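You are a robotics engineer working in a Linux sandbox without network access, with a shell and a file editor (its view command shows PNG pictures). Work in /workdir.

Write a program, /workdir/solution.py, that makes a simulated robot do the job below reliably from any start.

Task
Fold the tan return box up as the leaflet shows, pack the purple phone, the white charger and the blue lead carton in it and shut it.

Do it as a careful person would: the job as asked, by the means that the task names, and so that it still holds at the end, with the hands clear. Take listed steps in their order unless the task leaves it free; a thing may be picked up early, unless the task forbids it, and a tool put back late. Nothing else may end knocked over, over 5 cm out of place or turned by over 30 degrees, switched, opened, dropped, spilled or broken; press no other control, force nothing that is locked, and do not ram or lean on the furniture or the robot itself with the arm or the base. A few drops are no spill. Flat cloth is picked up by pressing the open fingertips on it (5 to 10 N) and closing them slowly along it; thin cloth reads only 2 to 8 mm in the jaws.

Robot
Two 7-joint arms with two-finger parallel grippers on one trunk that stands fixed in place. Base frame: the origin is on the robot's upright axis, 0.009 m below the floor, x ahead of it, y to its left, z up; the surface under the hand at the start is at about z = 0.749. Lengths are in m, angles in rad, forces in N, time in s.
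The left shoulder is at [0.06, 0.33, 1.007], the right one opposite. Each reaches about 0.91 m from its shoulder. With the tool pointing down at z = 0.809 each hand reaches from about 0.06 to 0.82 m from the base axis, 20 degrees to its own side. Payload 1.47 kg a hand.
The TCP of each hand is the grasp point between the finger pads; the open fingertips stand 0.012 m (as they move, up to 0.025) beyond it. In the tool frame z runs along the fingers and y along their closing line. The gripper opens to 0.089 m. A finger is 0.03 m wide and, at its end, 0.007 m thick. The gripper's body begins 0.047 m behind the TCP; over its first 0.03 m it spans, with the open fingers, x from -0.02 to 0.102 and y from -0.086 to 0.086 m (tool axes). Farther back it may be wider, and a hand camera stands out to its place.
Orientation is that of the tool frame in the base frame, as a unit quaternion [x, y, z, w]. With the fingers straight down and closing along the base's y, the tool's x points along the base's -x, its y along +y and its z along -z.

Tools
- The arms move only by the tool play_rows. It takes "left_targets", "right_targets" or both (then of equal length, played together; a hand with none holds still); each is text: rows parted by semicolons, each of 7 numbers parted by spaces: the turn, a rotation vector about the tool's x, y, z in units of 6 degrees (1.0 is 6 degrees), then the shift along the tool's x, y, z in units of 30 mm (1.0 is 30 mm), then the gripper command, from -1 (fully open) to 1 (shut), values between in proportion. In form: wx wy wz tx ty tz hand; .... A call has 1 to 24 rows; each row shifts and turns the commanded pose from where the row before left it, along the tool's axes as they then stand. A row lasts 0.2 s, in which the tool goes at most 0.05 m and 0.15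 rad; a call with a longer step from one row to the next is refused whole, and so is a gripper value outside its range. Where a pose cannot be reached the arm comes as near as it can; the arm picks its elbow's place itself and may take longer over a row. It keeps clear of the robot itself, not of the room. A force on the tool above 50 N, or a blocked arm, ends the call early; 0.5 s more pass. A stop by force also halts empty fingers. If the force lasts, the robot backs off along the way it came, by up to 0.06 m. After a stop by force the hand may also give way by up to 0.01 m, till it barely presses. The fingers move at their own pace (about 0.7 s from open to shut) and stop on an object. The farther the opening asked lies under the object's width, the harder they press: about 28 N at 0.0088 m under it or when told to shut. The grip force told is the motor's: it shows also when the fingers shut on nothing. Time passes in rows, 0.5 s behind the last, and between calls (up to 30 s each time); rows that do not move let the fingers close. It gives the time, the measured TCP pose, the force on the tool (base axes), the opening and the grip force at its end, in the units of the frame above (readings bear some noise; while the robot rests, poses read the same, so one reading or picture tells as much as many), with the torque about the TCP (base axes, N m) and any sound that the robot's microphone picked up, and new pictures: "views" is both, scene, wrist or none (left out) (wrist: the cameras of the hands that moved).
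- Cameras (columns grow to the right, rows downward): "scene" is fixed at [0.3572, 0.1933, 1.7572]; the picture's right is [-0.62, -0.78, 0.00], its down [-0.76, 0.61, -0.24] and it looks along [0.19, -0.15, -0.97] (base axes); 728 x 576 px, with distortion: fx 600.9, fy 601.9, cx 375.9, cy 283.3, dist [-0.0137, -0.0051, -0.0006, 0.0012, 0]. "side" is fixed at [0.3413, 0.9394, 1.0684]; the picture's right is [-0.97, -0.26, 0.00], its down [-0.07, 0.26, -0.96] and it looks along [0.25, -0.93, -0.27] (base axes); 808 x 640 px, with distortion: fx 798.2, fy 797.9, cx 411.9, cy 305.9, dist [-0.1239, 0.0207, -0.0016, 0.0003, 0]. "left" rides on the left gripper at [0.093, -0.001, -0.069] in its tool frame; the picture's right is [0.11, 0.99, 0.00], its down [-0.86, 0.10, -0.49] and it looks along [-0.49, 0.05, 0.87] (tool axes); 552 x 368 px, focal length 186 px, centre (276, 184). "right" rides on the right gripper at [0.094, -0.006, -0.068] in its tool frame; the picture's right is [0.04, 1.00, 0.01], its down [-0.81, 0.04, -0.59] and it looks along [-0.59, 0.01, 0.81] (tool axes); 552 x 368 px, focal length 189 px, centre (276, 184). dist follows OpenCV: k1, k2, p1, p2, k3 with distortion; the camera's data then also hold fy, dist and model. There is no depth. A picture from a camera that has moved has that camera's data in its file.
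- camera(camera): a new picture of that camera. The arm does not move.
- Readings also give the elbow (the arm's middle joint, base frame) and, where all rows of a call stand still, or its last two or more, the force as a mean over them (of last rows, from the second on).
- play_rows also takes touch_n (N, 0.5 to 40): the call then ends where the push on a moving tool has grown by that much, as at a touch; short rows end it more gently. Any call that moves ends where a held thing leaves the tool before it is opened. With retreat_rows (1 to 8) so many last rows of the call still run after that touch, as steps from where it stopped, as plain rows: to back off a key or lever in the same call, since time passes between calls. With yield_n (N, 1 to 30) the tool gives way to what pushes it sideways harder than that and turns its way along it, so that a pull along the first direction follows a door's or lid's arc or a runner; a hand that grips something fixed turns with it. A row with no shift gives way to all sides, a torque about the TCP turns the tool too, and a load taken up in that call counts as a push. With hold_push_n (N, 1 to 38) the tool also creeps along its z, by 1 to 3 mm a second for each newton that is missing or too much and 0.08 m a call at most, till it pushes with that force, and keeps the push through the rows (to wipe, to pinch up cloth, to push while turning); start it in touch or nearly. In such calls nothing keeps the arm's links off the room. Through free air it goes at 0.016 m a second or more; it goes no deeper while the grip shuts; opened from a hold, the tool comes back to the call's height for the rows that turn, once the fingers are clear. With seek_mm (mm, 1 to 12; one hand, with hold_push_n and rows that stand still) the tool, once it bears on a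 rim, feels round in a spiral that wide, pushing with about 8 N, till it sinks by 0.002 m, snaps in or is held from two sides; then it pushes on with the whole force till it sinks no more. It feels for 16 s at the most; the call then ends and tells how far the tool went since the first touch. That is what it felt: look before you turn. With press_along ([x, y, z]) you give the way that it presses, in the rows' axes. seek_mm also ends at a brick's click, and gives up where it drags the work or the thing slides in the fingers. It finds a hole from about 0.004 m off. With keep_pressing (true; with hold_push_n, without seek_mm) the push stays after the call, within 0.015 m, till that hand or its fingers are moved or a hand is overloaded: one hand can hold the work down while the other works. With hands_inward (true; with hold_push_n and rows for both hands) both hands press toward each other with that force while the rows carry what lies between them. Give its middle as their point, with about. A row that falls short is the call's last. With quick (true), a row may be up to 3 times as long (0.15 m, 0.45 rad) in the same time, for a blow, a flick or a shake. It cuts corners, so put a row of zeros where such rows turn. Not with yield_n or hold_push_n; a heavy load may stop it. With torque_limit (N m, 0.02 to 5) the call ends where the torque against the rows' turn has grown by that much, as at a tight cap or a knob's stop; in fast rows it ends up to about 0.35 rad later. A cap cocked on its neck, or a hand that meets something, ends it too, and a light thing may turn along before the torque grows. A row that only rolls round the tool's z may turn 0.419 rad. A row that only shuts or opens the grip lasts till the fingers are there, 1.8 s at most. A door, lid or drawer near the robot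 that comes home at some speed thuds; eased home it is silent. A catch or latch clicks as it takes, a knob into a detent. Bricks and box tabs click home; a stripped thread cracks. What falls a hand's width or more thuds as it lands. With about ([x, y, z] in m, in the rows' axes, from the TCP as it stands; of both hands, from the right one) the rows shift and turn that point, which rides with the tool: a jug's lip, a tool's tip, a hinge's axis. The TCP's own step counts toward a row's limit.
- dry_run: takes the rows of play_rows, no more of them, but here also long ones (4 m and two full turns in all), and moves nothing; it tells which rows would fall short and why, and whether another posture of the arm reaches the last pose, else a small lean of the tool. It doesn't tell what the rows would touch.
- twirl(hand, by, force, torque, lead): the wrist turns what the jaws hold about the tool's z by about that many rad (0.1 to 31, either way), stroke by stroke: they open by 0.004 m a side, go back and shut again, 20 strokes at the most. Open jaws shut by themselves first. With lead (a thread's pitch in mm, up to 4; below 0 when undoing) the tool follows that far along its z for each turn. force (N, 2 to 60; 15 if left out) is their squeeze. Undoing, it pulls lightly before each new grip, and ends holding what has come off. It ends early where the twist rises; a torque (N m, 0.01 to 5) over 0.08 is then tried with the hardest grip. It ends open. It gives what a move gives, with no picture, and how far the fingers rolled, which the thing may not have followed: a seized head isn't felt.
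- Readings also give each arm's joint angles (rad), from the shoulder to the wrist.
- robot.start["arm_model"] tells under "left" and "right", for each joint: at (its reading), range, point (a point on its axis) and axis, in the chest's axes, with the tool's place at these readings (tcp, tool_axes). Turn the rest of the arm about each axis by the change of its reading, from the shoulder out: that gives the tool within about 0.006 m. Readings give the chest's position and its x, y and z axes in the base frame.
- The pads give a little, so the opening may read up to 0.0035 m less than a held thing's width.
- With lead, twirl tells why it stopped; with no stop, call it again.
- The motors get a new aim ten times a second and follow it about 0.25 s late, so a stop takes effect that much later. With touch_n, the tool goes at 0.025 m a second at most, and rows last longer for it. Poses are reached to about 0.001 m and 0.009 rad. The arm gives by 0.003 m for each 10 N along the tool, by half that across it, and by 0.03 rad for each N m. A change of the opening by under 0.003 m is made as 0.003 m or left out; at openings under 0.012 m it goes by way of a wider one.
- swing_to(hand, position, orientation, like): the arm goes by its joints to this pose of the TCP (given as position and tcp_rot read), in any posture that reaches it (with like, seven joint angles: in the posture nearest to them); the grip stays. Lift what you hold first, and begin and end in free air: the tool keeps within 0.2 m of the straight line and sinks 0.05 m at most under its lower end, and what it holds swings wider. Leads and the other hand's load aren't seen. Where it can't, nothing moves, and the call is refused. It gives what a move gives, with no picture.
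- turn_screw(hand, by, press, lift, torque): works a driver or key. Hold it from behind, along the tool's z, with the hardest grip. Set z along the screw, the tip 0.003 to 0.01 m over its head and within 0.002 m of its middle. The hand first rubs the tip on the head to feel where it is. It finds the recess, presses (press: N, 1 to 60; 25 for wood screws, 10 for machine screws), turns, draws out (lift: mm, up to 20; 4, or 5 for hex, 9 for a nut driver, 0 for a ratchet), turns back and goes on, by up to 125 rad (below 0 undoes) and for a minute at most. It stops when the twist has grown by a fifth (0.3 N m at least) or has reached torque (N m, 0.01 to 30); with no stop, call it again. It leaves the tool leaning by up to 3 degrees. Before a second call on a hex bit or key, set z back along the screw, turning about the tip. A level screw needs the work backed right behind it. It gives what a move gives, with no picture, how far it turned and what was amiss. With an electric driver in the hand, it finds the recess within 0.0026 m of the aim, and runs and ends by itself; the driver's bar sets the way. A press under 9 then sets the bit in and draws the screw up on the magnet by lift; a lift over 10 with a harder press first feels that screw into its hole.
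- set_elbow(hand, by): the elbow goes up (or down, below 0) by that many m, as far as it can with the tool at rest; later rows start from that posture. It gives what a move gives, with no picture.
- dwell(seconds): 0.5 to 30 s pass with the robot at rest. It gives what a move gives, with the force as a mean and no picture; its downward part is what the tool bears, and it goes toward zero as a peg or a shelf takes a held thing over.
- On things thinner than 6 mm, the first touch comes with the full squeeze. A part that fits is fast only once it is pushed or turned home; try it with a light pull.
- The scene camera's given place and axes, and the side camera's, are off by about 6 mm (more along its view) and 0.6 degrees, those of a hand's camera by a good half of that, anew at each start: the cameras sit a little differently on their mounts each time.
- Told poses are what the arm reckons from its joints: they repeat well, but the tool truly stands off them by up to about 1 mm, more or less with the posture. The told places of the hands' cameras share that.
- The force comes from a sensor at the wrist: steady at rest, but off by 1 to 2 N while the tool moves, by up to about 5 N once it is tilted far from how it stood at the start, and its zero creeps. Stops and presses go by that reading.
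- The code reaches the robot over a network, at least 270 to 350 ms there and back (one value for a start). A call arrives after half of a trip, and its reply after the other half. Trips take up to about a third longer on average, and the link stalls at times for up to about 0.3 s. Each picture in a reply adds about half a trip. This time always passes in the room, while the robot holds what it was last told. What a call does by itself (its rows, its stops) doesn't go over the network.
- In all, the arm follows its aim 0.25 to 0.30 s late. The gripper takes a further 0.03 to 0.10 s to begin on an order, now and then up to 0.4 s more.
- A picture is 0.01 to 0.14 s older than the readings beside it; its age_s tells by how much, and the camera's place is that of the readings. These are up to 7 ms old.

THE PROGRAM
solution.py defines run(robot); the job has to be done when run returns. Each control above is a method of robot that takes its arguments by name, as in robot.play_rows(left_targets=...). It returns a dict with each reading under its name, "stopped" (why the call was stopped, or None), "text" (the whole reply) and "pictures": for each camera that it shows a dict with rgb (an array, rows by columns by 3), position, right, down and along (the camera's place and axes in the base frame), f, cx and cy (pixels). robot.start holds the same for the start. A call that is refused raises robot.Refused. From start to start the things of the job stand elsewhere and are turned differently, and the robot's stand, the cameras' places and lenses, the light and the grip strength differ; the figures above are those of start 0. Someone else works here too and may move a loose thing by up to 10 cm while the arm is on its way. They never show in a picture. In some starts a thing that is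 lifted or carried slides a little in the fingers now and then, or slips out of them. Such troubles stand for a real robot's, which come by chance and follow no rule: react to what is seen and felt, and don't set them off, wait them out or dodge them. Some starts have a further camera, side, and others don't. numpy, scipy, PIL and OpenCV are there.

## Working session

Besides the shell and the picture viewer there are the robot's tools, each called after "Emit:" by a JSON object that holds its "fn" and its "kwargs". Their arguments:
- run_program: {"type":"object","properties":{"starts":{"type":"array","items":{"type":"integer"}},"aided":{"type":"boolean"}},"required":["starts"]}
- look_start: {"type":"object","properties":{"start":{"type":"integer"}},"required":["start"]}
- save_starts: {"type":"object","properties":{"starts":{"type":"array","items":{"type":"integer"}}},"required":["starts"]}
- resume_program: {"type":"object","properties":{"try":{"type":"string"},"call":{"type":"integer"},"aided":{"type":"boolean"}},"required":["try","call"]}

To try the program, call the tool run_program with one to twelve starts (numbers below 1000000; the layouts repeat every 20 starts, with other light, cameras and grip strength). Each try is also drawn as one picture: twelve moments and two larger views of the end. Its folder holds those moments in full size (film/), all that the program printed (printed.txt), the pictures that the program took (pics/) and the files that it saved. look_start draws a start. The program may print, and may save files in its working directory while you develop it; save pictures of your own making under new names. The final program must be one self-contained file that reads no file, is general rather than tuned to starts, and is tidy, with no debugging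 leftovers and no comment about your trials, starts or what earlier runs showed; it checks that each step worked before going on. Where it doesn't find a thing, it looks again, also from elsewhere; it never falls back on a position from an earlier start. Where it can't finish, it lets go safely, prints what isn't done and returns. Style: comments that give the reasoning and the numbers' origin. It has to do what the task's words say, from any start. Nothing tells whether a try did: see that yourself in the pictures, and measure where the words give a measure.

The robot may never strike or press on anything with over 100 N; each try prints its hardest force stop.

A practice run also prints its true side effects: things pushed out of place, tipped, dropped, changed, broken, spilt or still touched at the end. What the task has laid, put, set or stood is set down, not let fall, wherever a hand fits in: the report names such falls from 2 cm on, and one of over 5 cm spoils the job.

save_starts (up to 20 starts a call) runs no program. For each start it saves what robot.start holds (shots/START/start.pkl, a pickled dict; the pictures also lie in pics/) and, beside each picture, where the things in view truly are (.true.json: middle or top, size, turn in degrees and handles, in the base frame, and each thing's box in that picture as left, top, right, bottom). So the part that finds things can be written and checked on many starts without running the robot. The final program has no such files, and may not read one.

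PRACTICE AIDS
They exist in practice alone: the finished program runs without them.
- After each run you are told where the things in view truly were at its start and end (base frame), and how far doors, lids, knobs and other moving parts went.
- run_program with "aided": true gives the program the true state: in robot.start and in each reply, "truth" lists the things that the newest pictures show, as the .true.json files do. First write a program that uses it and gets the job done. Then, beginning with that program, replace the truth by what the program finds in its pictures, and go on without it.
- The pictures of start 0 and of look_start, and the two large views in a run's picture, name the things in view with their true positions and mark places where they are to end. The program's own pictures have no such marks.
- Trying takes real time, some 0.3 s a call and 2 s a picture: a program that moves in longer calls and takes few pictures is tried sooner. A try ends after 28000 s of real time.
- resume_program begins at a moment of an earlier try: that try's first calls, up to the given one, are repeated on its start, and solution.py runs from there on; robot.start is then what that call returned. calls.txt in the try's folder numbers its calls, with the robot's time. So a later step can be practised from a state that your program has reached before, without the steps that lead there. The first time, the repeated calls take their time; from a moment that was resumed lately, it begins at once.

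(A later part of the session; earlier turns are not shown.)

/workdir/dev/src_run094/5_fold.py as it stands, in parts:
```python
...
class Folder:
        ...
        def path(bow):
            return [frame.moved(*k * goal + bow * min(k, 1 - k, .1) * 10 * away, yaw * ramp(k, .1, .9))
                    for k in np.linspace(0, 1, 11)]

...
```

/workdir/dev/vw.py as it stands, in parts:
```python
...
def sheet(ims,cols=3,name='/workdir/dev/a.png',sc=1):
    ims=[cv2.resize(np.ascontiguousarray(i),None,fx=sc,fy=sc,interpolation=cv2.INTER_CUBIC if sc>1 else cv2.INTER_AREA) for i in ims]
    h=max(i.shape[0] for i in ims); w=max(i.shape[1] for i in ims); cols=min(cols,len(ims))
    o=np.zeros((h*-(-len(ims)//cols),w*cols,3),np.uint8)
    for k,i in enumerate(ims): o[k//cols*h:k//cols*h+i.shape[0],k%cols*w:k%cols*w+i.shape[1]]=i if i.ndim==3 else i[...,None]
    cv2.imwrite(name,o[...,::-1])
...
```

```bash
cd /workdir && ./mk final && awk 'length>120' solution.py | wc -l && cp solution.py dev/solution_run100.py && diff dev/solution_run091.py solution.py; python3 -m pyflakes solution.py 2>&1 | head
```

```text
0
631a632,634
>     def joints(self, hand):
>         return vec(*self.reading[hand + '_joint angles'])
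> 
665,666c668
<         for axis, point, angle in zip(model['axis'], model['point'],
<                                       np.subtract(self.reading[hand + '_joint angles'], model['at'])):
---
>         for axis, point, angle in zip(model['axis'], model['point'], self.joints(hand) - model['at']):
1781c1783
<                 if arms.reading[hand + '_joint angles'][3] < .25:
---
>                 if arms.joints(hand)[3] < .25:
1804a1807,1820
>     def unwind(self):
>         """While an upper arm stands upright, its first and third joints can drift against each other.
>         Past a quarter turn, that throws the elbow outward, on the right against the wall.  Between
>         steps the third joint needs no more than 0.8 rad, so an arm that is beyond it is swung back."""
>         arms = self.arms
>         wound = [hand for hand in HANDS if abs(arms.joints(hand)[2]) > .9]
>         if self.place and wound:
>             self.let_go()
>             ways = {hand: self.over(hand, vec(0, v, 220), 0, 30) for hand, v in ((LEFT, 300), (RIGHT, -60))}
>             for hand in HANDS:
>                 arms.move(hand, ways[hand])
>             for hand in wound:
>                 arms.swing(hand, ways[hand])
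> 
1809a1826
>                 self.unwind()
python3.13: No module named pyflakes
```

Emit:
{"fn": "run_program", "kwargs": {"starts": [340,341,342,343,344,345,346,347,348,349]}}

```text
start 340: the program ran to its end; ended at 914 s after 414 calls; force stops 0; side effects: none; picture: runs/100_start340/film.png
truly, at the start (base frame, m): tan return box middle [0.558, 0.165, 0.751], turned 2.0 degrees; purple phone middle [0.631, -0.121, 0.784], turned 4.0 degrees; tan return box inside top [0.558, 0.166, 0.752], turned 2.0 degrees; white charger middle [0.559, -0.155, 0.766], turned 148.0 degrees; blue lead carton middle [0.484, -0.155, 0.765], turned 112.0 degrees; tan return box left back ear middle [0.443, 0.254, 0.751], turned to 0.0 degrees (shut 90.0, open 0.0); tan return box back wall middle [0.555, 0.258, 0.751], turned to -0.0 degrees (shut 90.0, open 0.0); tan return box left side middle [0.445, 0.161, 0.751], turned to 0.0 degrees (shut 90.0, open 0.0); red job board middle [0.564, -0.139, 0.762], turned -74.0 degrees; tan return box left lid wing middle [0.449, 0.345, 0.751], turned to 0.0 degrees (shut 90.0, open 0.0); tan return box lid middle [0.553, 0.346, 0.751], turned to 0.0 degrees (shut 90.0, open 0.0); tan return box left front ear middle [0.448, 0.067, 0.751], turned to 0.0 degrees (shut 90.0, open 0.0); tan return box right back ear middle [0.668, 0.26, 0.751], turned to 0.0 degrees (shut 90.0, open 0.0); tan return box lid flap middle [0.55, 0.429, 0.751], turned to 0.0 degrees (shut 90.0, open 0.0); tan return box front wall middle [0.561, 0.071, 0.751], turned to -0.0 degrees (shut 90.0, open 0.0); tan return box right lid wing middle [0.656, 0.351, 0.751], turned to 0.0 degrees (shut 90.0, open 0.0)
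truly, at the end (base frame, m): tan return box middle [0.521, 0.087, 0.751], turned 7.0 degrees; purple phone middle [0.525, 0.053, 0.756], turned 96.0 degrees; tan return box inside top [0.521, 0.089, 0.752], turned 7.0 degrees; white charger middle [0.563, 0.126, 0.763], turned -174.0 degrees; blue lead carton middle [0.481, 0.123, 0.762], turned -173.0 degrees; tan return box wall top middle [0.53, 0.017, 0.789], turned to 87.0 degrees (shut 90.0, open 0.0); tan return box front wall middle [0.53, 0.014, 0.77], turned to 89.2 degrees (shut 90.0, open 0.0); tan return box lid flap middle [0.529, 0.025, 0.776], turned to 86.2 degrees (shut 90.0, open 0.0); tan return box inner wall middle [0.529, 0.021, 0.77], turned to 91.9 degrees (shut 90.0, open 0.0); tan return box left front ear middle [0.459, 0.009, 0.77], turned to 89.4 degrees (shut 90.0, open 0.0); tan return box right front ear middle [0.6, 0.025, 0.77], turned to 89.4 degrees (shut 90.0, open 0.0); red job board middle [0.564, -0.139, 0.762], turned -74.0 degrees; tan return box lid middle [0.521, 0.095, 0.79], turned to 92.7 degrees (shut 90.0, open 0.0); tan return box left lid wing middle [0.434, 0.082, 0.776], turned to 97.2 degrees (shut 90.0, open 0.0); tan return box left side middle [0.428, 0.077, 0.77], turned to 88.8 degrees (shut 90.0, open 0.0); tan return box right lid wing middle [0.609, 0.102, 0.775], turned to 92.5 degrees (shut 90.0, open 0.0)
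truly, parts that move: tan return box left back ear turns from 90 (shut) to 0 (open) degrees: 0 at the start, -73.9 to 143.9 on the way, 89.2 at the end; tan return box back wall turns from 90 (shut) to 0 (open) degrees: -0 at the start, -0.1 to 90.7 on the way, 86.6 at the end; tan return box left side turns from 90 (shut) to 0 (open) degrees: 0 at the start, 0 to 159.1 on the way, 88.8 at the end; tan return box left lid wing turns from 90 (shut) to 0 (open) degrees: 0 at the start, 0 to 168.2 on the way, 97.2 at the end; tan return box lid turns from 90 (shut) to 0 (open) degrees: 0 at the start, -0.7 to 92.7 on the way, 92.7 at the end; tan return box left front ear turns from 90 (shut) to 0 (open) degrees: 0 at the start, -73.9 to 149.2 on the way, 89.4 at the end; tan return box right back ear turns from 90 (shut) to 0 (open) degrees: 0 at the start, -74.5 to 151.1 on the way, 89.2 at the end; tan return box lid flap turns from 90 (shut) to 0 (open) degrees: 0 at the start, -18 to 100.8 on the way, 86.2 at the end
The box is folded, packed and shut.

start 341: the program ran to its end; ended at 1077 s after 480 calls; force stops 0; side effects: none; picture: runs/100_start341/film.png
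truly, at the start (base frame, m): tan return box middle [0.641, 0.061, 0.735], turned -9.0 degrees; purple phone middle [0.543, -0.257, 0.77], turned 43.0 degrees; tan return box inside top [0.641, 0.063, 0.737], turned -9.0 degrees; white charger middle [0.62, -0.275, 0.75], turned 24.0 degrees; blue lead carton middle [0.672, -0.358, 0.749], turned 3.0 degrees; red job board middle [0.61, -0.296, 0.747], turned 62.0 degrees; tan return box left side middle [0.529, 0.08, 0.735], turned to 0.0 degrees (shut 90.0, open 0.0); tan return box left front ear middle [0.514, -0.013, 0.735], turned to 0.0 degrees (shut 90.0, open 0.0); tan return box left back ear middle [0.544, 0.171, 0.735], turned to 0.0 degrees (shut 90.0, open 0.0); tan return box inner wall middle [0.618, -0.074, 0.735], turned to 0.0 degrees (shut 90.0, open 0.0); tan return box wall top middle [0.622, -0.053, 0.735], turned to -0.0 degrees (shut 90.0, open 0.0); tan return box front wall middle [0.625, -0.031, 0.735], turned to -0.0 degrees (shut 90.0, open 0.0); tan return box left lid wing middle [0.568, 0.26, 0.735], turned to 0.0 degrees (shut 90.0, open 0.0); tan return box back wall middle [0.656, 0.154, 0.735], turned to -0.0 degrees (shut 90.0, open 0.0)
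truly, at the end (base frame, m): tan return box middle [0.573, 0.017, 0.735], turned -8.0 degrees; purple phone middle [0.567, -0.015, 0.741], turned 81.0 degrees; tan return box inside top [0.573, 0.019, 0.737], turned -8.0 degrees; white charger middle [0.621, 0.046, 0.747], turned -8.0 degrees; blue lead carton middle [0.543, 0.065, 0.746], turned -8.0 degrees; tan return box wall top middle [0.562, -0.053, 0.774], turned to 80.9 degrees (shut 90.0, open 0.0); tan return box front wall middle [0.562, -0.056, 0.754], turned to 89.3 degrees (shut 90.0, open 0.0); tan return box lid flap middle [0.563, -0.045, 0.761], turned to 86.4 degrees (shut 90.0, open 0.0); tan return box inner wall middle [0.563, -0.049, 0.756], turned to 97.9 degrees (shut 90.0, open 0.0); tan return box left front ear middle [0.492, -0.042, 0.755], turned to 89.5 degrees (shut 90.0, open 0.0); tan return box right front ear middle [0.632, -0.063, 0.755], turned to 89.5 degrees (shut 90.0, open 0.0); tan return box lid middle [0.574, 0.025, 0.774], turned to 92.5 degrees (shut 90.0, open 0.0); tan return box left lid wing middle [0.486, 0.035, 0.76], turned to 96.4 degrees (shut 90.0, open 0.0); tan return box left side middle [0.479, 0.031, 0.754], turned to 88.8 degrees (shut 90.0, open 0.0); tan return box right lid wing middle [0.66, 0.009, 0.76], turned to 97.0 degrees (shut 90.0, open 0.0); tan return box right side middle [0.666, 0.004, 0.754], turned to 88.8 degrees (shut 90.0, open 0.0)
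truly, parts that move: tan return box left side turns from 90 (shut) to 0 (open) degrees: 0 at the start, 0 to 159.5 on the way, 88.8 at the end; tan return box left front ear turns from 90 (shut) to 0 (open) degrees: 0 at the start, -74.9 to 149.5 on the way, 89.5 at the end; tan return box left back ear turns from 90 (shut) to 0 (open) degrees: 0 at the start, -74.9 to 150.6 on the way, 89.2 at the end; tan return box inner wall turns from 90 (shut) to 0 (open) degrees: 0 at the start, 0 to 119.7 on the way, 97.9 at the end; tan return box wall top turns from 90 (shut) to 0 (open) degrees: -0 at the start, -0 to 98 on the way, 80.9 at the end; tan return box front wall turns from 90 (shut) to 0 (open) degrees: -0 at the start, -0 to 90.7 on the way, 89.3 at the end; tan return box left lid wing turns from 90 (shut) to 0 (open) degrees: 0 at the start, 0 to 165.7 on the way, 96.4 at the end; tan return box back wall turns from 90 (shut) to 0 (open) degrees: -0 at the start, -0 to 90.7 on the way, 86.6 at the end
Trying to fold and lock the front: the front wall doesn't close up.
Trying to fold and lock the front: the front wall doesn't close up.
Trying to pack the carton: the fingers missed the carton.
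The box is folded, packed and shut.

start 342: the program ran to its end; ended at 881 s after 412 calls; force stops 0; side effects: none; picture: runs/100_start342/film.png
truly, at the start (base frame, m): tan return box middle [0.55, -0.043, 0.736], turned -33.0 degrees; purple phone middle [0.373, -0.238, 0.772], turned -38.0 degrees; tan return box inside top [0.551, -0.042, 0.737], turned -33.0 degrees; white charger middle [0.419, -0.286, 0.752], turned -161.0 degrees; blue lead carton middle [0.504, -0.332, 0.75], turned -46.0 degrees; tan return box left side middle [0.455, 0.018, 0.736], turned to 0.0 degrees (shut 90.0, open 0.0); tan return box left front ear middle [0.404, -0.061, 0.736], turned to 0.0 degrees (shut 90.0, open 0.0); tan return box left back ear middle [0.506, 0.096, 0.736], turned to 0.0 degrees (shut 90.0, open 0.0); tan return box front wall middle [0.499, -0.122, 0.736], turned to -0.0 degrees (shut 90.0, open 0.0); tan return box back wall middle [0.601, 0.035, 0.736], turned to -0.0 degrees (shut 90.0, open 0.0); tan return box wall top middle [0.487, -0.14, 0.736], turned to 0.0 degrees (shut 90.0, open 0.0); tan return box inner wall middle [0.475, -0.159, 0.736], turned to 0.0 degrees (shut 90.0, open 0.0); red job board middle [0.446, -0.293, 0.749], turned 53.0 degrees; tan return box left lid wing middle [0.564, 0.167, 0.736], turned to 0.0 degrees (shut 90.0, open 0.0); tan return box right side middle [0.645, -0.105, 0.736], turned to 0.0 degrees (shut 90.0, open 0.0); tan return box lid middle [0.649, 0.109, 0.736], turned to 0.0 degrees (shut 90.0, open 0.0)
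truly, at the end (base frame, m): tan return box middle [0.454, 0.018, 0.736], turned -10.0 degrees; purple phone middle [0.449, -0.014, 0.742], turned 80.0 degrees; tan return box inside top [0.454, 0.019, 0.737], turned -10.0 degrees; white charger middle [0.506, 0.046, 0.748], turned 170.0 degrees; blue lead carton middle [0.425, 0.063, 0.747], turned -10.0 degrees; tan return box wall top middle [0.441, -0.052, 0.774], turned to 88.3 degrees (shut 90.0, open 0.0); tan return box front wall middle [0.44, -0.055, 0.755], turned to 89.2 degrees (shut 90.0, open 0.0); tan return box lid flap middle [0.442, -0.044, 0.762], turned to 86.5 degrees (shut 90.0, open 0.0); tan return box inner wall middle [0.442, -0.048, 0.756], turned to 90.6 degrees (shut 90.0, open 0.0); tan return box right front ear middle [0.511, -0.065, 0.755], turned to 89.4 degrees (shut 90.0, open 0.0); tan return box left front ear middle [0.371, -0.039, 0.755], turned to 89.4 degrees (shut 90.0, open 0.0); tan return box lid middle [0.455, 0.025, 0.775], turned to 92.4 degrees (shut 90.0, open 0.0); tan return box right lid wing middle [0.54, 0.006, 0.761], turned to 98.9 degrees (shut 90.0, open 0.0); tan return box left lid wing middle [0.368, 0.038, 0.761], turned to 95.6 degrees (shut 90.0, open 0.0); tan return box right side middle [0.547, 0.001, 0.755], turned to 88.8 degrees (shut 90.0, open 0.0); tan return box left side middle [0.361, 0.035, 0.755], turned to 88.8 degrees (shut 90.0, open 0.0)
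truly, parts that move: tan return box left side turns from 90 (shut) to 0 (open) degrees: 0 at the start, 0 to 159 on the way, 88.8 at the end; tan return box left front ear turns from 90 (shut) to 0 (open) degrees: 0 at the start, -73.4 to 147.5 on the way, 89.4 at the end; tan return box left back ear turns from 90 (shut) to 0 (open) degrees: 0 at the start, -73.3 to 148.8 on the way, 89.1 at the end; tan return box front wall turns from 90 (shut) to 0 (open) degrees: -0 at the start, -0 to 90.9 on the way, 89.2 at the end; tan return box back wall turns from 90 (shut) to 0 (open) degrees: -0 at the start, -0.1 to 90.7 on the way, 86.5 at the end; tan return box wall top turns from 90 (shut) to 0 (open) degrees: 0 at the start, -0.1 to 98.3 on the way, 88.3 at the end; tan return box inner wall turns from 90 (shut) to 0 (open) degrees: 0 at the start, 0 to 108.1 on the way, 90.6 at the end; tan return box left lid wing turns from 90 (shut) to 0 (open) degrees: 0 at the start, -0.2 to 164.7 on the way, 95.6 at the end
The box is folded, packed and shut.

start 343: the program ran to its end; ended at 898 s after 415 calls; force stops 0; side effects: none; picture: runs/100_start343/film.png
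truly, at the start (base frame, m): tan return box middle [0.493, 0.035, 0.751], turned -25.0 degrees; purple phone middle [0.482, -0.269, 0.786], turned 141.0 degrees; tan return box inside top [0.494, 0.037, 0.753], turned -25.0 degrees; white charger middle [0.553, -0.271, 0.766], turned 93.0 degrees; blue lead carton middle [0.657, -0.281, 0.764], turned 80.0 degrees; tan return box left side middle [0.39, 0.082, 0.751], turned to 0.0 degrees (shut 90.0, open 0.0); tan return box front wall middle [0.454, -0.05, 0.751], turned to -0.0 degrees (shut 90.0, open 0.0); tan return box back wall middle [0.532, 0.12, 0.751], turned to -0.0 degrees (shut 90.0, open 0.0); tan return box wall top middle [0.445, -0.07, 0.751], turned to 0.0 degrees (shut 90.0, open 0.0); tan return box left front ear middle [0.351, -0.003, 0.751], turned to 0.0 degrees (shut 90.0, open 0.0); tan return box left back ear middle [0.43, 0.166, 0.751], turned to 0.0 degrees (shut 90.0, open 0.0); tan return box inner wall middle [0.436, -0.09, 0.751], turned to 0.0 degrees (shut 90.0, open 0.0); tan return box right side middle [0.596, -0.012, 0.751], turned to 0.0 degrees (shut 90.0, open 0.0); tan return box right front ear middle [0.556, -0.098, 0.751], turned to 0.0 degrees (shut 90.0, open 0.0); red job board middle [0.579, -0.287, 0.763], turned 75.0 degrees; tan return box right back ear middle [0.634, 0.072, 0.751], turned to 0.0 degrees (shut 90.0, open 0.0)
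truly, at the end (base frame, m): tan return box middle [0.501, 0.013, 0.751], turned -12.0 degrees; purple phone middle [0.494, -0.016, 0.757], turned 78.0 degrees; tan return box inside top [0.502, 0.015, 0.753], turned -12.0 degrees; white charger middle [0.555, 0.04, 0.763], turned 168.0 degrees; blue lead carton middle [0.481, 0.056, 0.761], turned 168.0 degrees; tan return box wall top middle [0.486, -0.056, 0.789], turned to 89.1 degrees (shut 90.0, open 0.0); tan return box front wall middle [0.485, -0.06, 0.77], turned to 89.2 degrees (shut 90.0, open 0.0); tan return box lid flap middle [0.488, -0.048, 0.775], turned to 85.9 degrees (shut 90.0, open 0.0); tan return box inner wall middle [0.487, -0.053, 0.771], turned to 89.8 degrees (shut 90.0, open 0.0); tan return box left front ear middle [0.417, -0.041, 0.77], turned to 89.5 degrees (shut 90.0, open 0.0); tan return box right front ear middle [0.555, -0.071, 0.77], turned to 89.5 degrees (shut 90.0, open 0.0); tan return box lid middle [0.503, 0.02, 0.789], turned to 93.1 degrees (shut 90.0, open 0.0); tan return box left lid wing middle [0.416, 0.036, 0.775], turned to 96.1 degrees (shut 90.0, open 0.0); tan return box left side middle [0.409, 0.033, 0.77], turned to 88.9 degrees (shut 90.0, open 0.0); tan return box right lid wing middle [0.588, -0.001, 0.775], turned to 98.3 degrees (shut 90.0, open 0.0); tan return box right side middle [0.593, -0.007, 0.77], turned to 88.9 degrees (shut 90.0, open 0.0)
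truly, parts that move: tan return box left side turns from 90 (shut) to 0 (open) degrees: 0 at the start, 0 to 159.1 on the way, 88.9 at the end; tan return box front wall turns from 90 (shut) to 0 (open) degrees: -0 at the start, -0 to 90.9 on the way, 89.2 at the end; tan return box back wall turns from 90 (shut) to 0 (open) degrees: -0 at the start, -0.1 to 90.7 on the way, 86.6 at the end; tan return box wall top turns from 90 (shut) to 0 (open) degrees: 0 at the start, 0 to 98.3 on the way, 89.1 at the end; tan return box left front ear turns from 90 (shut) to 0 (open) degrees: 0 at the start, -73.7 to 147.3 on the way, 89.5 at the end; tan return box left back ear turns from 90 (shut) to 0 (open) degrees: 0 at the start, -73.7 to 140.6 on the way, 89.2 at the end; tan return box inner wall turns from 90 (shut) to 0 (open) degrees: 0 at the start, 0 to 107.5 on the way, 89.8 at the end; tan return box right side turns from 90 (shut) to 0 (open) degrees: 0 at the start, 0 to 159.4 on the way, 88.9 at the end
The box is folded, packed and shut.

start 344: the program ran to its end; ended at 1007 s after 437 calls; force stops 0; side effects: none; picture: runs/100_start344/film.png
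truly, at the start (base frame, m): tan return box middle [0.631, 0.17, 0.735], turned 11.0 degrees; purple phone middle [0.646, -0.148, 0.766], turned 151.0 degrees; tan return box inside top [0.631, 0.172, 0.736], turned 11.0 degrees; white charger middle [0.725, -0.114, 0.751], turned 61.0 degrees; blue lead carton middle [0.799, -0.127, 0.748], turned 89.0 degrees; tan return box left back ear middle [0.503, 0.24, 0.735], turned to 0.0 degrees (shut 90.0, open 0.0); tan return box left side middle [0.52, 0.149, 0.735], turned to 0.0 degrees (shut 90.0, open 0.0); tan return box left lid wing middle [0.495, 0.331, 0.735], turned to 0.0 degrees (shut 90.0, open 0.0); tan return box left front ear middle [0.537, 0.056, 0.735], turned to 0.0 degrees (shut 90.0, open 0.0); tan return box back wall middle [0.614, 0.262, 0.735], turned to -0.0 degrees (shut 90.0, open 0.0); tan return box lid middle [0.597, 0.348, 0.735], turned to 0.0 degrees (shut 90.0, open 0.0); tan return box front wall middle [0.648, 0.078, 0.735], turned to -0.0 degrees (shut 90.0, open 0.0); tan return box lid flap middle [0.582, 0.43, 0.735], turned to 0.0 degrees (shut 90.0, open 0.0); tan return box wall top middle [0.652, 0.056, 0.735], turned to 0.0 degrees (shut 90.0, open 0.0); tan return box inner wall middle [0.656, 0.035, 0.735], turned to 0.0 degrees (shut 90.0, open 0.0); red job board middle [0.719, -0.139, 0.745], turned 109.0 degrees
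truly, at the end (base frame, m): tan return box middle [0.644, 0.083, 0.735], turned 9.0 degrees; purple phone middle [0.647, 0.048, 0.74], turned 99.0 degrees; tan return box inside top [0.644, 0.085, 0.736], turned 9.0 degrees; white charger middle [0.682, 0.124, 0.748], turned 9.0 degrees; blue lead carton middle [0.606, 0.116, 0.745], turned 9.0 degrees; tan return box wall top middle [0.655, 0.013, 0.773], turned to 88.0 degrees (shut 90.0, open 0.0); tan return box front wall middle [0.656, 0.01, 0.754], turned to 89.2 degrees (shut 90.0, open 0.0); tan return box lid flap middle [0.654, 0.021, 0.759], turned to 86.0 degrees (shut 90.0, open 0.0); tan return box inner wall middle [0.655, 0.017, 0.754], turned to 90.9 degrees (shut 90.0, open 0.0); tan return box left front ear middle [0.585, 0.002, 0.754], turned to 89.5 degrees (shut 90.0, open 0.0); tan return box right front ear middle [0.725, 0.024, 0.754], turned to 89.5 degrees (shut 90.0, open 0.0); red job board middle [0.719, -0.139, 0.745], turned 109.0 degrees; tan return box lid middle [0.643, 0.09, 0.773], turned to 93.1 degrees (shut 90.0, open 0.0); tan return box left lid wing middle [0.556, 0.074, 0.759], turned to 95.4 degrees (shut 90.0, open 0.0); tan return box left side middle [0.551, 0.068, 0.754], turned to 88.9 degrees (shut 90.0, open 0.0); tan return box right lid wing middle [0.731, 0.101, 0.759], turned to 95.0 degrees (shut 90.0, open 0.0)
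truly, parts that move: tan return box left back ear turns from 90 (shut) to 0 (open) degrees: 0 at the start, -73.7 to 148.3 on the way, 89.2 at the end; tan return box left side turns from 90 (shut) to 0 (open) degrees: 0 at the start, 0 to 159.1 on the way, 88.9 at the end; tan return box left lid wing turns from 90 (shut) to 0 (open) degrees: 0 at the start, -0.2 to 164.1 on the way, 95.4 at the end; tan return box left front ear turns from 90 (shut) to 0 (open) degrees: 0 at the start, -73.8 to 151.1 on the way, 89.5 at the end; tan return box back wall turns from 90 (shut) to 0 (open) degrees: -0 at the start, -0.1 to 90.7 on the way, 86.6 at the end; tan return box lid turns from 90 (shut) to 0 (open) degrees: 0 at the start, -0.5 to 93.1 on the way, 93.1 at the end; tan return box front wall turns from 90 (shut) to 0 (open) degrees: -0 at the start, -0 to 91.5 on the way, 89.2 at the end; tan return box lid flap turns from 90 (shut) to 0 (open) degrees: 0 at the start, -17.4 to 100.5 on the way, 86 at the end
Trying to pack the carton: stopped in row 3 (right hand): the held thing left the tool; the commanded pose is now the measured one.
The box is folded, packed and shut.

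start 345: the program ran to its end; ended at 982 s after 438 calls; force stops 1, the hardest at 50 N; side effects: none; picture: runs/100_start345/film.png
truly, at the start (base frame, m): tan return box middle [0.626, 0.168, 0.746], turned -2.0 degrees; purple phone middle [0.624, -0.165, 0.781], turned 27.0 degrees; tan return box inside top [0.626, 0.17, 0.748], turned -2.0 degrees; white charger middle [0.701, -0.116, 0.762], turned -14.0 degrees; blue lead carton middle [0.778, -0.087, 0.76], turned 65.0 degrees; tan return box left side middle [0.513, 0.172, 0.746], turned to 0.0 degrees (shut 90.0, open 0.0); tan return box left front ear middle [0.51, 0.078, 0.746], turned to 0.0 degrees (shut 90.0, open 0.0); tan return box left back ear middle [0.516, 0.265, 0.746], turned to 0.0 degrees (shut 90.0, open 0.0); tan return box front wall middle [0.622, 0.075, 0.746], turned to -0.0 degrees (shut 90.0, open 0.0); tan return box wall top middle [0.622, 0.053, 0.746], turned to -0.0 degrees (shut 90.0, open 0.0); tan return box left lid wing middle [0.529, 0.356, 0.746], turned to 0.0 degrees (shut 90.0, open 0.0); tan return box back wall middle [0.629, 0.262, 0.746], turned to -0.0 degrees (shut 90.0, open 0.0); tan return box inner wall middle [0.621, 0.031, 0.746], turned to 0.0 degrees (shut 90.0, open 0.0); red job board middle [0.707, -0.138, 0.758], turned 108.0 degrees; tan return box lid middle [0.632, 0.349, 0.746], turned to 0.0 degrees (shut 90.0, open 0.0); tan return box right side middle [0.739, 0.164, 0.746], turned to 0.0 degrees (shut 90.0, open 0.0)
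truly, at the end (base frame, m): tan return box middle [0.612, 0.083, 0.746], turned 8.0 degrees; purple phone middle [0.614, 0.048, 0.752], turned 98.0 degrees; tan return box inside top [0.612, 0.085, 0.748], turned 8.0 degrees; white charger middle [0.653, 0.126, 0.759], turned 8.0 degrees; blue lead carton middle [0.577, 0.116, 0.757], turned 8.0 degrees; tan return box wall top middle [0.622, 0.013, 0.785], turned to 87.9 degrees (shut 90.0, open 0.0); tan return box front wall middle [0.623, 0.01, 0.766], turned to 89.2 degrees (shut 90.0, open 0.0); tan return box lid flap middle [0.621, 0.021, 0.772], turned to 86.4 degrees (shut 90.0, open 0.0); tan return box inner wall middle [0.622, 0.017, 0.766], turned to 91.1 degrees (shut 90.0, open 0.0); tan return box left front ear middle [0.552, 0.003, 0.766], turned to 89.4 degrees (shut 90.0, open 0.0); tan return box right front ear middle [0.693, 0.023, 0.766], turned to 89.4 degrees (shut 90.0, open 0.0); red job board middle [0.707, -0.138, 0.758], turned 108.0 degrees; tan return box lid middle [0.611, 0.09, 0.786], turned to 92.5 degrees (shut 90.0, open 0.0); tan return box left lid wing middle [0.524, 0.075, 0.771], turned to 92.9 degrees (shut 90.0, open 0.0); tan return box left side middle [0.519, 0.07, 0.766], turned to 88.8 degrees (shut 90.0, open 0.0); tan return box right lid wing middle [0.699, 0.1, 0.772], turned to 94.0 degrees (shut 90.0, open 0.0)
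truly, parts that move: tan return box left side turns from 90 (shut) to 0 (open) degrees: 0 at the start, 0 to 159.1 on the way, 88.8 at the end; tan return box left front ear turns from 90 (shut) to 0 (open) degrees: 0 at the start, -73.7 to 147.8 on the way, 89.4 at the end; tan return box left back ear turns from 90 (shut) to 0 (open) degrees: 0 at the start, -73.7 to 151.3 on the way, 89.2 at the end; tan return box front wall turns from 90 (shut) to 0 (open) degrees: -0 at the start, -0 to 91.2 on the way, 89.2 at the end; tan return box wall top turns from 90 (shut) to 0 (open) degrees: -0 at the start, -0.1 to 98.1 on the way, 87.9 at the end; tan return box left lid wing turns from 90 (shut) to 0 (open) degrees: 0 at the start, 0 to 160.4 on the way, 92.9 at the end; tan return box back wall turns from 90 (shut) to 0 (open) degrees: -0 at the start, -0.1 to 90.7 on the way, 86.5 at the end; tan return box inner wall turns from 90 (shut) to 0 (open) degrees: 0 at the start, 0 to 107.9 on the way, 91.1 at the end
Trying to fold the left side up: stopped in row 1 (right hand): the force on the tool passed its limit at 50 N (the readings are from after the stop); the commanded pose is now the measured one.
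The box is folded, packed and shut.

start 346: the program ran to its end; ended at 906 s after 412 calls; force stops 0; side effects: none; picture: runs/100_start346/film.png
truly, at the start (base frame, m): tan return box middle [0.503, 0.136, 0.735], turned 34.0 degrees; purple phone middle [0.696, -0.185, 0.77], turned -165.0 degrees; tan return box inside top [0.502, 0.138, 0.736], turned 34.0 degrees; white charger middle [0.616, -0.252, 0.751], turned -63.0 degrees; blue lead carton middle [0.548, -0.313, 0.748], turned 2.0 degrees; tan return box left side middle [0.409, 0.072, 0.735], turned to 0.0 degrees (shut 90.0, open 0.0); tan return box back wall middle [0.45, 0.213, 0.735], turned to -0.0 degrees (shut 90.0, open 0.0); tan return box left back ear middle [0.357, 0.149, 0.735], turned to 0.0 degrees (shut 90.0, open 0.0); red job board middle [0.622, -0.263, 0.747], turned -52.0 degrees; tan return box front wall middle [0.555, 0.059, 0.735], turned to -0.0 degrees (shut 90.0, open 0.0); tan return box left front ear middle [0.463, -0.005, 0.735], turned to 0.0 degrees (shut 90.0, open 0.0); tan return box wall top middle [0.568, 0.041, 0.735], turned to -0.0 degrees (shut 90.0, open 0.0); tan return box lid middle [0.401, 0.286, 0.735], turned to -0.0 degrees (shut 90.0, open 0.0); tan return box left lid wing middle [0.313, 0.229, 0.735], turned to 0.0 degrees (shut 90.0, open 0.0); tan return box right side middle [0.596, 0.2, 0.735], turned to 0.0 degrees (shut 90.0, open 0.0); tan return box right back ear middle [0.544, 0.276, 0.735], turned to 0.0 degrees (shut 90.0, open 0.0)
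truly, at the end (base frame, m): tan return box middle [0.47, 0.02, 0.735], turned -4.0 degrees; purple phone middle [0.467, -0.013, 0.741], turned 86.0 degrees; tan return box inside top [0.47, 0.022, 0.736], turned -4.0 degrees; white charger middle [0.517, 0.05, 0.748], turned -4.0 degrees; blue lead carton middle [0.437, 0.06, 0.745], turned -4.0 degrees; tan return box wall top middle [0.465, -0.051, 0.773], turned to 89.8 degrees (shut 90.0, open 0.0); tan return box front wall middle [0.465, -0.054, 0.754], turned to 89.2 degrees (shut 90.0, open 0.0); tan return box lid flap middle [0.466, -0.043, 0.76], turned to 86.4 degrees (shut 90.0, open 0.0); tan return box inner wall middle [0.466, -0.047, 0.754], turned to 89.2 degrees (shut 90.0, open 0.0); tan return box right front ear middle [0.536, -0.055, 0.754], turned to 89.5 degrees (shut 90.0, open 0.0); tan return box left front ear middle [0.395, -0.046, 0.754], turned to 89.5 degrees (shut 90.0, open 0.0); tan return box lid middle [0.47, 0.027, 0.774], turned to 92.5 degrees (shut 90.0, open 0.0); tan return box right lid wing middle [0.558, 0.019, 0.76], turned to 94.8 degrees (shut 90.0, open 0.0); tan return box left lid wing middle [0.382, 0.03, 0.76], turned to 93.8 degrees (shut 90.0, open 0.0); tan return box left side middle [0.376, 0.026, 0.754], turned to 89.3 degrees (shut 90.0, open 0.0); tan return box right side middle [0.564, 0.014, 0.754], turned to 89.0 degrees (shut 90.0, open 0.0)
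truly, parts that move: tan return box left side turns from 90 (shut) to 0 (open) degrees: 0 at the start, 0 to 159 on the way, 89.3 at the end; tan return box back wall turns from 90 (shut) to 0 (open) degrees: -0 at the start, -0.1 to 90.7 on the way, 86.5 at the end; tan return box left back ear turns from 90 (shut) to 0 (open) degrees: 0 at the start, -73.4 to 148.1 on the way, 89.2 at the end; tan return box front wall turns from 90 (shut) to 0 (open) degrees: -0 at the start, -0 to 90.8 on the way, 89.2 at the end; tan return box left front ear turns from 90 (shut) to 0 (open) degrees: 0 at the start, -73.5 to 149.1 on the way, 89.5 at the end; tan return box wall top turns from 90 (shut) to 0 (open) degrees: -0 at the start, -0.1 to 98.3 on the way, 89.8 at the end; tan return box lid turns from 90 (shut) to 0 (open) degrees: -0 at the start, -1 to 92.6 on the way, 92.5 at the end; tan return box left lid wing turns from 90 (shut) to 0 (open) degrees: 0 at the start, -0.1 to 162.1 on the way, 93.8 at the end
The box is folded, packed and shut.

start 347: the program ran to its end; ended at 964 s after 432 calls; force stops 0; side effects: none; picture: runs/100_start347/film.png
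truly, at the start (base frame, m): tan return box middle [0.518, -0.188, 0.743], turned -29.0 degrees; purple phone middle [0.437, -0.523, 0.778], turned 128.0 degrees; tan return box inside top [0.519, -0.186, 0.744], turned -29.0 degrees; white charger middle [0.489, -0.562, 0.759], turned 23.0 degrees; blue lead carton middle [0.589, -0.597, 0.757], turned 48.0 degrees; tan return box left back ear middle [0.465, -0.052, 0.743], turned to 0.0 degrees (shut 90.0, open 0.0); tan return box left side middle [0.419, -0.133, 0.743], turned to 0.0 degrees (shut 90.0, open 0.0); red job board middle [0.52, -0.561, 0.755], turned 75.0 degrees; tan return box left lid wing middle [0.517, 0.023, 0.743], turned to 0.0 degrees (shut 90.0, open 0.0); tan return box left front ear middle [0.373, -0.215, 0.743], turned to 0.0 degrees (shut 90.0, open 0.0); tan return box inner wall middle [0.451, -0.308, 0.743], turned to 0.0 degrees (shut 90.0, open 0.0); tan return box back wall middle [0.564, -0.107, 0.743], turned to -0.0 degrees (shut 90.0, open 0.0); tan return box wall top middle [0.461, -0.289, 0.743], turned to 0.0 degrees (shut 90.0, open 0.0); tan return box front wall middle [0.472, -0.269, 0.743], turned to -0.0 degrees (shut 90.0, open 0.0); tan return box lid middle [0.607, -0.03, 0.743], turned to 0.0 degrees (shut 90.0, open 0.0); tan return box right front ear middle [0.57, -0.325, 0.743], turned to 0.0 degrees (shut 90.0, open 0.0)
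truly, at the end (base frame, m): tan return box middle [0.512, -0.006, 0.743], turned -13.0 degrees; purple phone middle [0.502, -0.038, 0.749], turned 76.0 degrees; tan return box inside top [0.513, -0.004, 0.744], turned -13.0 degrees; white charger middle [0.564, 0.018, 0.755], turned -14.0 degrees; blue lead carton middle [0.487, 0.04, 0.753], turned -13.0 degrees; tan return box wall top middle [0.496, -0.075, 0.781], turned to 89.5 degrees (shut 90.0, open 0.0); tan return box front wall middle [0.495, -0.078, 0.762], turned to 89.2 degrees (shut 90.0, open 0.0); tan return box lid flap middle [0.498, -0.067, 0.768], turned to 86.4 degrees (shut 90.0, open 0.0); tan return box inner wall middle [0.497, -0.071, 0.762], turned to 89.5 degrees (shut 90.0, open 0.0); tan return box left front ear middle [0.427, -0.058, 0.762], turned to 89.5 degrees (shut 90.0, open 0.0); tan return box right front ear middle [0.565, -0.091, 0.762], turned to 89.5 degrees (shut 90.0, open 0.0); tan return box lid middle [0.514, 0.001, 0.782], turned to 92.4 degrees (shut 90.0, open 0.0); tan return box left lid wing middle [0.427, 0.019, 0.768], turned to 93.6 degrees (shut 90.0, open 0.0); tan return box left side middle [0.421, 0.016, 0.762], turned to 89.2 degrees (shut 90.0, open 0.0); tan return box right lid wing middle [0.599, -0.022, 0.768], turned to 96.8 degrees (shut 90.0, open 0.0); tan return box right side middle [0.604, -0.028, 0.762], turned to 88.9 degrees (shut 90.0, open 0.0)
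truly, parts that move: tan return box left back ear turns from 90 (shut) to 0 (open) degrees: 0 at the start, -73.7 to 148.6 on the way, 89.2 at the end; tan return box left side turns from 90 (shut) to 0 (open) degrees: 0 at the start, 0 to 159 on the way, 89.2 at the end; tan return box left lid wing turns from 90 (shut) to 0 (open) degrees: 0 at the start, -0.2 to 161.7 on the way, 93.6 at the end; tan return box left front ear turns from 90 (shut) to 0 (open) degrees: 0 at the start, -73.7 to 147.5 on the way, 89.5 at the end; tan return box inner wall turns from 90 (shut) to 0 (open) degrees: 0 at the start, 0 to 107.2 on the way, 89.5 at the end; tan return box back wall turns from 90 (shut) to 0 (open) degrees: -0 at the start, -0.1 to 90.7 on the way, 86.6 at the end; tan return box wall top turns from 90 (shut) to 0 (open) degrees: 0 at the start, -0.1 to 98.3 on the way, 89.5 at the end; tan return box front wall turns from 90 (shut) to 0 (open) degrees: -0 at the start, -0 to 90.8 on the way, 89.2 at the end
Trying to pack the carton: a finger met something beside the carton.
The box is folded, packed and shut.

start 348: the program ran to its end; ended at 991 s after 465 calls; force stops 2, the hardest at 50 N; side effects: none; picture: runs/100_start348/film.png
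truly, at the start (base frame, m): tan return box middle [0.51, 0.053, 0.732], turned 29.0 degrees; purple phone middle [0.328, -0.187, 0.764], turned 171.0 degrees; tan return box inside top [0.509, 0.055, 0.734], turned 29.0 degrees; white charger middle [0.385, -0.241, 0.747], turned 22.0 degrees; blue lead carton middle [0.451, -0.296, 0.746], turned 113.0 degrees; tan return box back wall middle [0.466, 0.135, 0.732], turned to -0.0 degrees (shut 90.0, open 0.0); red job board middle [0.41, -0.241, 0.743], turned 44.0 degrees; tan return box left back ear middle [0.367, 0.08, 0.732], turned to 0.0 degrees (shut 90.0, open 0.0); tan return box left side middle [0.411, -0.001, 0.732], turned to 0.0 degrees (shut 90.0, open 0.0); tan return box lid middle [0.423, 0.212, 0.732], turned to 0.0 degrees (shut 90.0, open 0.0); tan return box left lid wing middle [0.331, 0.165, 0.732], turned to 0.0 degrees (shut 90.0, open 0.0); tan return box right back ear middle [0.565, 0.188, 0.732], turned to 0.0 degrees (shut 90.0, open 0.0); tan return box front wall middle [0.555, -0.029, 0.732], turned to -0.0 degrees (shut 90.0, open 0.0); tan return box right side middle [0.61, 0.107, 0.732], turned to 0.0 degrees (shut 90.0, open 0.0); tan return box left front ear middle [0.456, -0.084, 0.732], turned to 0.0 degrees (shut 90.0, open 0.0); tan return box wall top middle [0.566, -0.049, 0.732], turned to 0.0 degrees (shut 90.0, open 0.0)
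truly, at the end (base frame, m): tan return box middle [0.456, 0.027, 0.732], turned -8.0 degrees; purple phone middle [0.449, -0.009, 0.738], turned 82.0 degrees; tan return box inside top [0.456, 0.028, 0.734], turned -8.0 degrees; white charger middle [0.505, 0.057, 0.744], turned -8.0 degrees; blue lead carton middle [0.428, 0.071, 0.743], turned 172.0 degrees; tan return box wall top middle [0.446, -0.044, 0.77], turned to 89.8 degrees (shut 90.0, open 0.0); tan return box front wall middle [0.445, -0.047, 0.751], turned to 89.2 degrees (shut 90.0, open 0.0); tan return box lid flap middle [0.447, -0.035, 0.757], turned to 86.2 degrees (shut 90.0, open 0.0); tan return box inner wall middle [0.446, -0.04, 0.752], turned to 89.1 degrees (shut 90.0, open 0.0); tan return box right front ear middle [0.516, -0.053, 0.752], turned to 89.5 degrees (shut 90.0, open 0.0); tan return box left front ear middle [0.376, -0.034, 0.752], turned to 89.5 degrees (shut 90.0, open 0.0); tan return box lid middle [0.457, 0.034, 0.771], turned to 92.8 degrees (shut 90.0, open 0.0); red job board middle [0.41, -0.241, 0.743], turned 44.0 degrees; tan return box right lid wing middle [0.544, 0.019, 0.757], turned to 93.1 degrees (shut 90.0, open 0.0); tan return box left lid wing middle [0.368, 0.043, 0.757], turned to 93.2 degrees (shut 90.0, open 0.0); tan return box right side middle [0.549, 0.014, 0.751], turned to 88.9 degrees (shut 90.0, open 0.0)
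truly, parts that move: tan return box back wall turns from 90 (shut) to 0 (open) degrees: -0 at the start, -0.1 to 90.7 on the way, 86.5 at the end; tan return box left back ear turns from 90 (shut) to 0 (open) degrees: 0 at the start, -71.7 to 149.2 on the way, 89.2 at the end; tan return box left side turns from 90 (shut) to 0 (open) degrees: 0 at the start, 0 to 158.5 on the way, 88.9 at the end; tan return box lid turns from 90 (shut) to 0 (open) degrees: 0 at the start, -0.7 to 92.9 on the way, 92.8 at the end; tan return box left lid wing turns from 90 (shut) to 0 (open) degrees: 0 at the start, 0 to 161.2 on the way, 93.2 at the end; tan return box right back ear turns from 90 (shut) to 0 (open) degrees: 0 at the start, -74.9 to 150.1 on the way, 89.2 at the end; tan return box front wall turns from 90 (shut) to 0 (open) degrees: -0 at the start, -0 to 90.7 on the way, 89.2 at the end; tan return box right side turns from 90 (shut) to 0 (open) degrees: 0 at the start, 0 to 159.5 on the way, 88.9 at the end
Trying to slide the box within reach: stopped in row 23 (left hand): the force on the tool passed its limit at 50 N (the readings are from after the stop); the commanded pose is now the measured one.
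Trying to fold the left side up: stopped in row 1 (right hand): the force on the tool passed its limit at 50 N (the readings are from after the stop); the commanded pose is now the measured one.
Trying to pack the charger: the fingers missed the charger.
The box is folded, packed and shut.

start 349: the program ran to its end; ended at 926 s after 414 calls; force stops 0; side effects: none; picture: runs/100_start349/film.png
truly, at the start (base frame, m): tan return box middle [0.559, 0.057, 0.748], turned 23.0 degrees; purple phone middle [0.644, -0.215, 0.781], turned 116.0 degrees; tan return box inside top [0.558, 0.058, 0.749], turned 23.0 degrees; white charger middle [0.669, -0.271, 0.763], turned -164.0 degrees; blue lead carton middle [0.718, -0.334, 0.761], turned 31.0 degrees; red job board middle [0.683, -0.289, 0.759], turned 28.0 degrees; tan return box left front ear middle [0.492, -0.074, 0.748], turned to 0.0 degrees (shut 90.0, open 0.0); tan return box left back ear middle [0.419, 0.098, 0.748], turned to 0.0 degrees (shut 90.0, open 0.0); tan return box left side middle [0.455, 0.012, 0.748], turned to 0.0 degrees (shut 90.0, open 0.0); tan return box inner wall middle [0.613, -0.07, 0.748], turned to 0.0 degrees (shut 90.0, open 0.0); tan return box left lid wing middle [0.391, 0.185, 0.748], turned to 0.0 degrees (shut 90.0, open 0.0); tan return box wall top middle [0.604, -0.05, 0.748], turned to -0.0 degrees (shut 90.0, open 0.0); tan return box back wall middle [0.522, 0.143, 0.748], turned to -0.0 degrees (shut 90.0, open 0.0); tan return box front wall middle [0.595, -0.029, 0.748], turned to -0.0 degrees (shut 90.0, open 0.0); tan return box lid middle [0.488, 0.224, 0.748], turned to -0.0 degrees (shut 90.0, open 0.0); tan return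 box lid flap middle [0.455, 0.3, 0.748], turned to 0.0 degrees (shut 90.0, open 0.0)
truly, at the end (base frame, m): tan return box middle [0.548, 0.018, 0.748], turned -3.0 degrees; purple phone middle [0.547, -0.014, 0.753], turned 86.0 degrees; tan return box inside top [0.548, 0.02, 0.749], turned -3.0 degrees; blue lead carton middle [0.517, 0.06, 0.758], turned -3.0 degrees; tan return box wall top middle [0.544, -0.053, 0.786], turned to 89.4 degrees (shut 90.0, open 0.0); tan return box front wall middle [0.544, -0.056, 0.767], turned to 89.2 degrees (shut 90.0, open 0.0); tan return box lid flap middle [0.545, -0.044, 0.771], turned to 85.9 degrees (shut 90.0, open 0.0); tan return box inner wall middle [0.544, -0.049, 0.767], turned to 89.6 degrees (shut 90.0, open 0.0); tan return box left front ear middle [0.473, -0.048, 0.767], turned to 89.5 degrees (shut 90.0, open 0.0); tan return box right front ear middle [0.615, -0.057, 0.767], turned to 89.5 degrees (shut 90.0, open 0.0); tan return box lid middle [0.549, 0.026, 0.786], turned to 93.1 degrees (shut 90.0, open 0.0); tan return box left lid wing middle [0.46, 0.028, 0.772], turned to 94.8 degrees (shut 90.0, open 0.0); tan return box left side middle [0.454, 0.024, 0.767], turned to 89.0 degrees (shut 90.0, open 0.0); tan return box right lid wing middle [0.637, 0.018, 0.772], turned to 95.2 degrees (shut 90.0, open 0.0); tan return box right side middle [0.642, 0.013, 0.767], turned to 88.9 degrees (shut 90.0, open 0.0); tan return box back wall middle [0.553, 0.094, 0.767], turned to 86.6 degrees (shut 90.0, open 0.0)
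truly, parts that move: tan return box left front ear turns from 90 (shut) to 0 (open) degrees: 0 at the start, -74.7 to 147.6 on the way, 89.5 at the end; tan return box left back ear turns from 90 (shut) to 0 (open) degrees: 0 at the start, -74.7 to 147.3 on the way, 89.2 at the end; tan return box left side turns from 90 (shut) to 0 (open) degrees: 0 at the start, 0 to 159.4 on the way, 89 at the end; tan return box inner wall turns from 90 (shut) to 0 (open) degrees: 0 at the start, 0 to 107.7 on the way, 89.6 at the end; tan return box left lid wing turns from 90 (shut) to 0 (open) degrees: 0 at the start, -0.2 to 163.8 on the way, 94.8 at the end; tan return box wall top turns from 90 (shut) to 0 (open) degrees: -0 at the start, -0 to 98.2 on the way, 89.4 at the end; tan return box back wall turns from 90 (shut) to 0 (open) degrees: -0 at the start, -0.1 to 90.7 on the way, 86.6 at the end; tan return box front wall turns from 90 (shut) to 0 (open) degrees: -0 at the start, -0 to 90.7 on the way, 89.2 at the end
The box is folded, packed and shut.
```

```bash
cd /workdir
python3 - <<'E'
import sys,glob,cv2; sys.path.insert(0,'dev'); from vw import *
f=sorted(glob.glob('runs/100_start349/pics/*_right.png')); print(f[-6:])
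ims=[cv2.imread(x)[...,::-1] for x in (f[-4],f[-1])]
ims.append(cv2.resize(cv2.imread('runs/094_start329/film.png')[400:600,640:1280,::-1],(552,172)))
sheet(ims,3,sc=.8)
E
for s in 345 348; do echo $s; awk '{printf "%s:%s%s ",$1,$2,substr($4,1,1)}' runs/100_start$s/calls.txt | cut -d' ' -f14-34,78-120; done
```

```text
['runs/100_start349/pics/427_right.png', 'runs/100_start349/pics/429_right.png', 'runs/100_start349/pics/431_right.png', 'runs/100_start349/pics/434_right.png', 'runs/100_start349/pics/458_right.png', 'runs/100_start349/pics/467_right.png']
345
14:25.4p 15:25.8c 16:28.1p 17:30.5p 18:31.6p 19:33.4p 20:35.7p 21:42.2p 22:43.3p 23:45.8p 24:46.2c 25:48.1p 26:54.6p 27:55.9p 28:58.4p 29:58.7c 30:61.0p 31:62.5p 32:62.9c 33:66.3p 34:66.6c 78:152.0p 79:154.8d 80:157.8p 81:159.2p 82:159.6c 83:160.1c 84:163.0p 85:163.3c 86:163.9c 87:167.0p 88:168.2p 89:171.5p 90:174.0p 91:178.1p 92:178.4c 93:178.9c 94:182.7p 95:183.0c 96:183.5c 97:187.7p 98:188.8p 99:192.8p 100:193.2c 101:193.7c 102:196.9p 103:198.7p 104:200.3p 105:201.9p 106:203.0p 107:205.1p 108:206.2p 109:208.0p 110:209.7p 111:211.3p 112:213.4p 113:216.7p 114:218.5d 115:221.6p 116:225.4p 117:228.3d 118:231.2p 119:233.4p 120:233.8c
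348
14:23.6p 15:24.0c 16:26.5p 17:28.6p 18:29.8p 19:31.5p 20:33.1p 21:38.5p 22:40.0p 23:42.3p 24:44.2p 25:44.5c 26:45.1c 27:45.6c 28:46.1c 29:47.2c 30:49.4p 31:49.7c 32:52.0p 33:54.6p 34:55.7p 78:139.1p 79:140.8p 80:142.0p 81:143.8p 82:145.5p 83:147.2p 84:148.8p 85:150.4p 86:152.3p 87:155.6p 88:157.4d 89:160.5p 90:164.2p 91:167.1d 92:170.0p 93:172.3p 94:172.7c 95:173.2c 96:175.4p 97:175.8c 98:176.2c 99:179.4p 100:180.8p 101:181.9p 102:183.0p 103:184.7p 104:186.4p 105:187.4p 106:188.6p 107:191.1p 108:193.6p 109:196.9p 110:197.2c 111:197.7c 112:200.7p 113:201.0c 114:201.5c 115:205.4p 116:209.7p 117:210.0c 118:210.5c 119:213.6p 120:215.1p
```

View /workdir/dev/a.png

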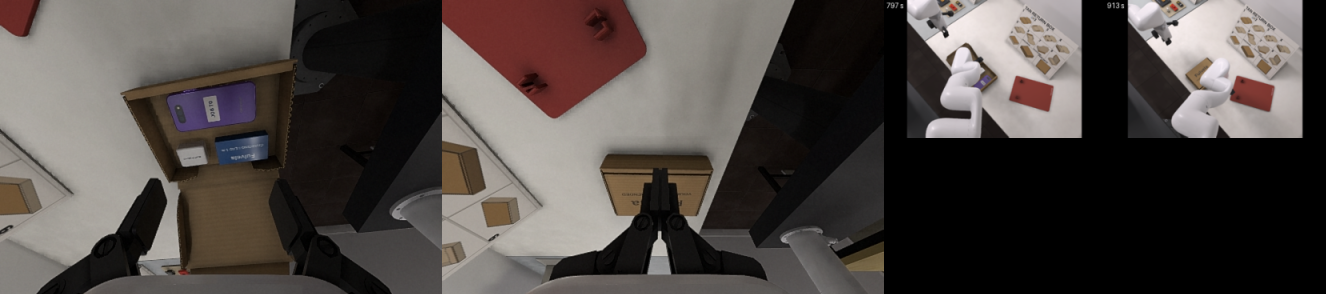

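```bash
cd /workdir && awk '{printf "%s:%s%s ",$1,$2,substr($4,1,1)}' runs/100_start341/calls.txt | cut -d' ' -f148-182; awk '{printf "%s:%s%s ",$1,$2,substr($4,1,1)}' runs/091_start317/calls.txt | cut -d' ' -f158-170
./mk e1; echo "UPTO='bring the box'" >> solution.py
```

```text
148:323.6p 149:326.1p 150:328.9d 151:332.2p 152:332.7c 153:333.2c 154:338.6p 155:342.1p 156:345.0d 157:348.5p 158:348.9c 159:349.4c 160:354.4p 161:357.5p 162:361.7p 163:363.0p 164:364.3p 165:365.6p 166:367.1p 167:369.6p 168:370.9p 169:372.0p 170:374.1p 171:375.2p 172:378.1p 173:380.4p 174:383.3p 175:383.6c 176:384.2c 177:388.4p 178:388.7c 179:389.2c 180:393.3p 181:397.8p 182:400.9p
158:333.3c 159:339.2p 160:342.7p 161:345.5d 162:349.0p 163:349.3c 164:349.9c 165:354.9p 166:358.0p 167:362.3p 168:363.6p 169:364.9p 170:366.2p
```

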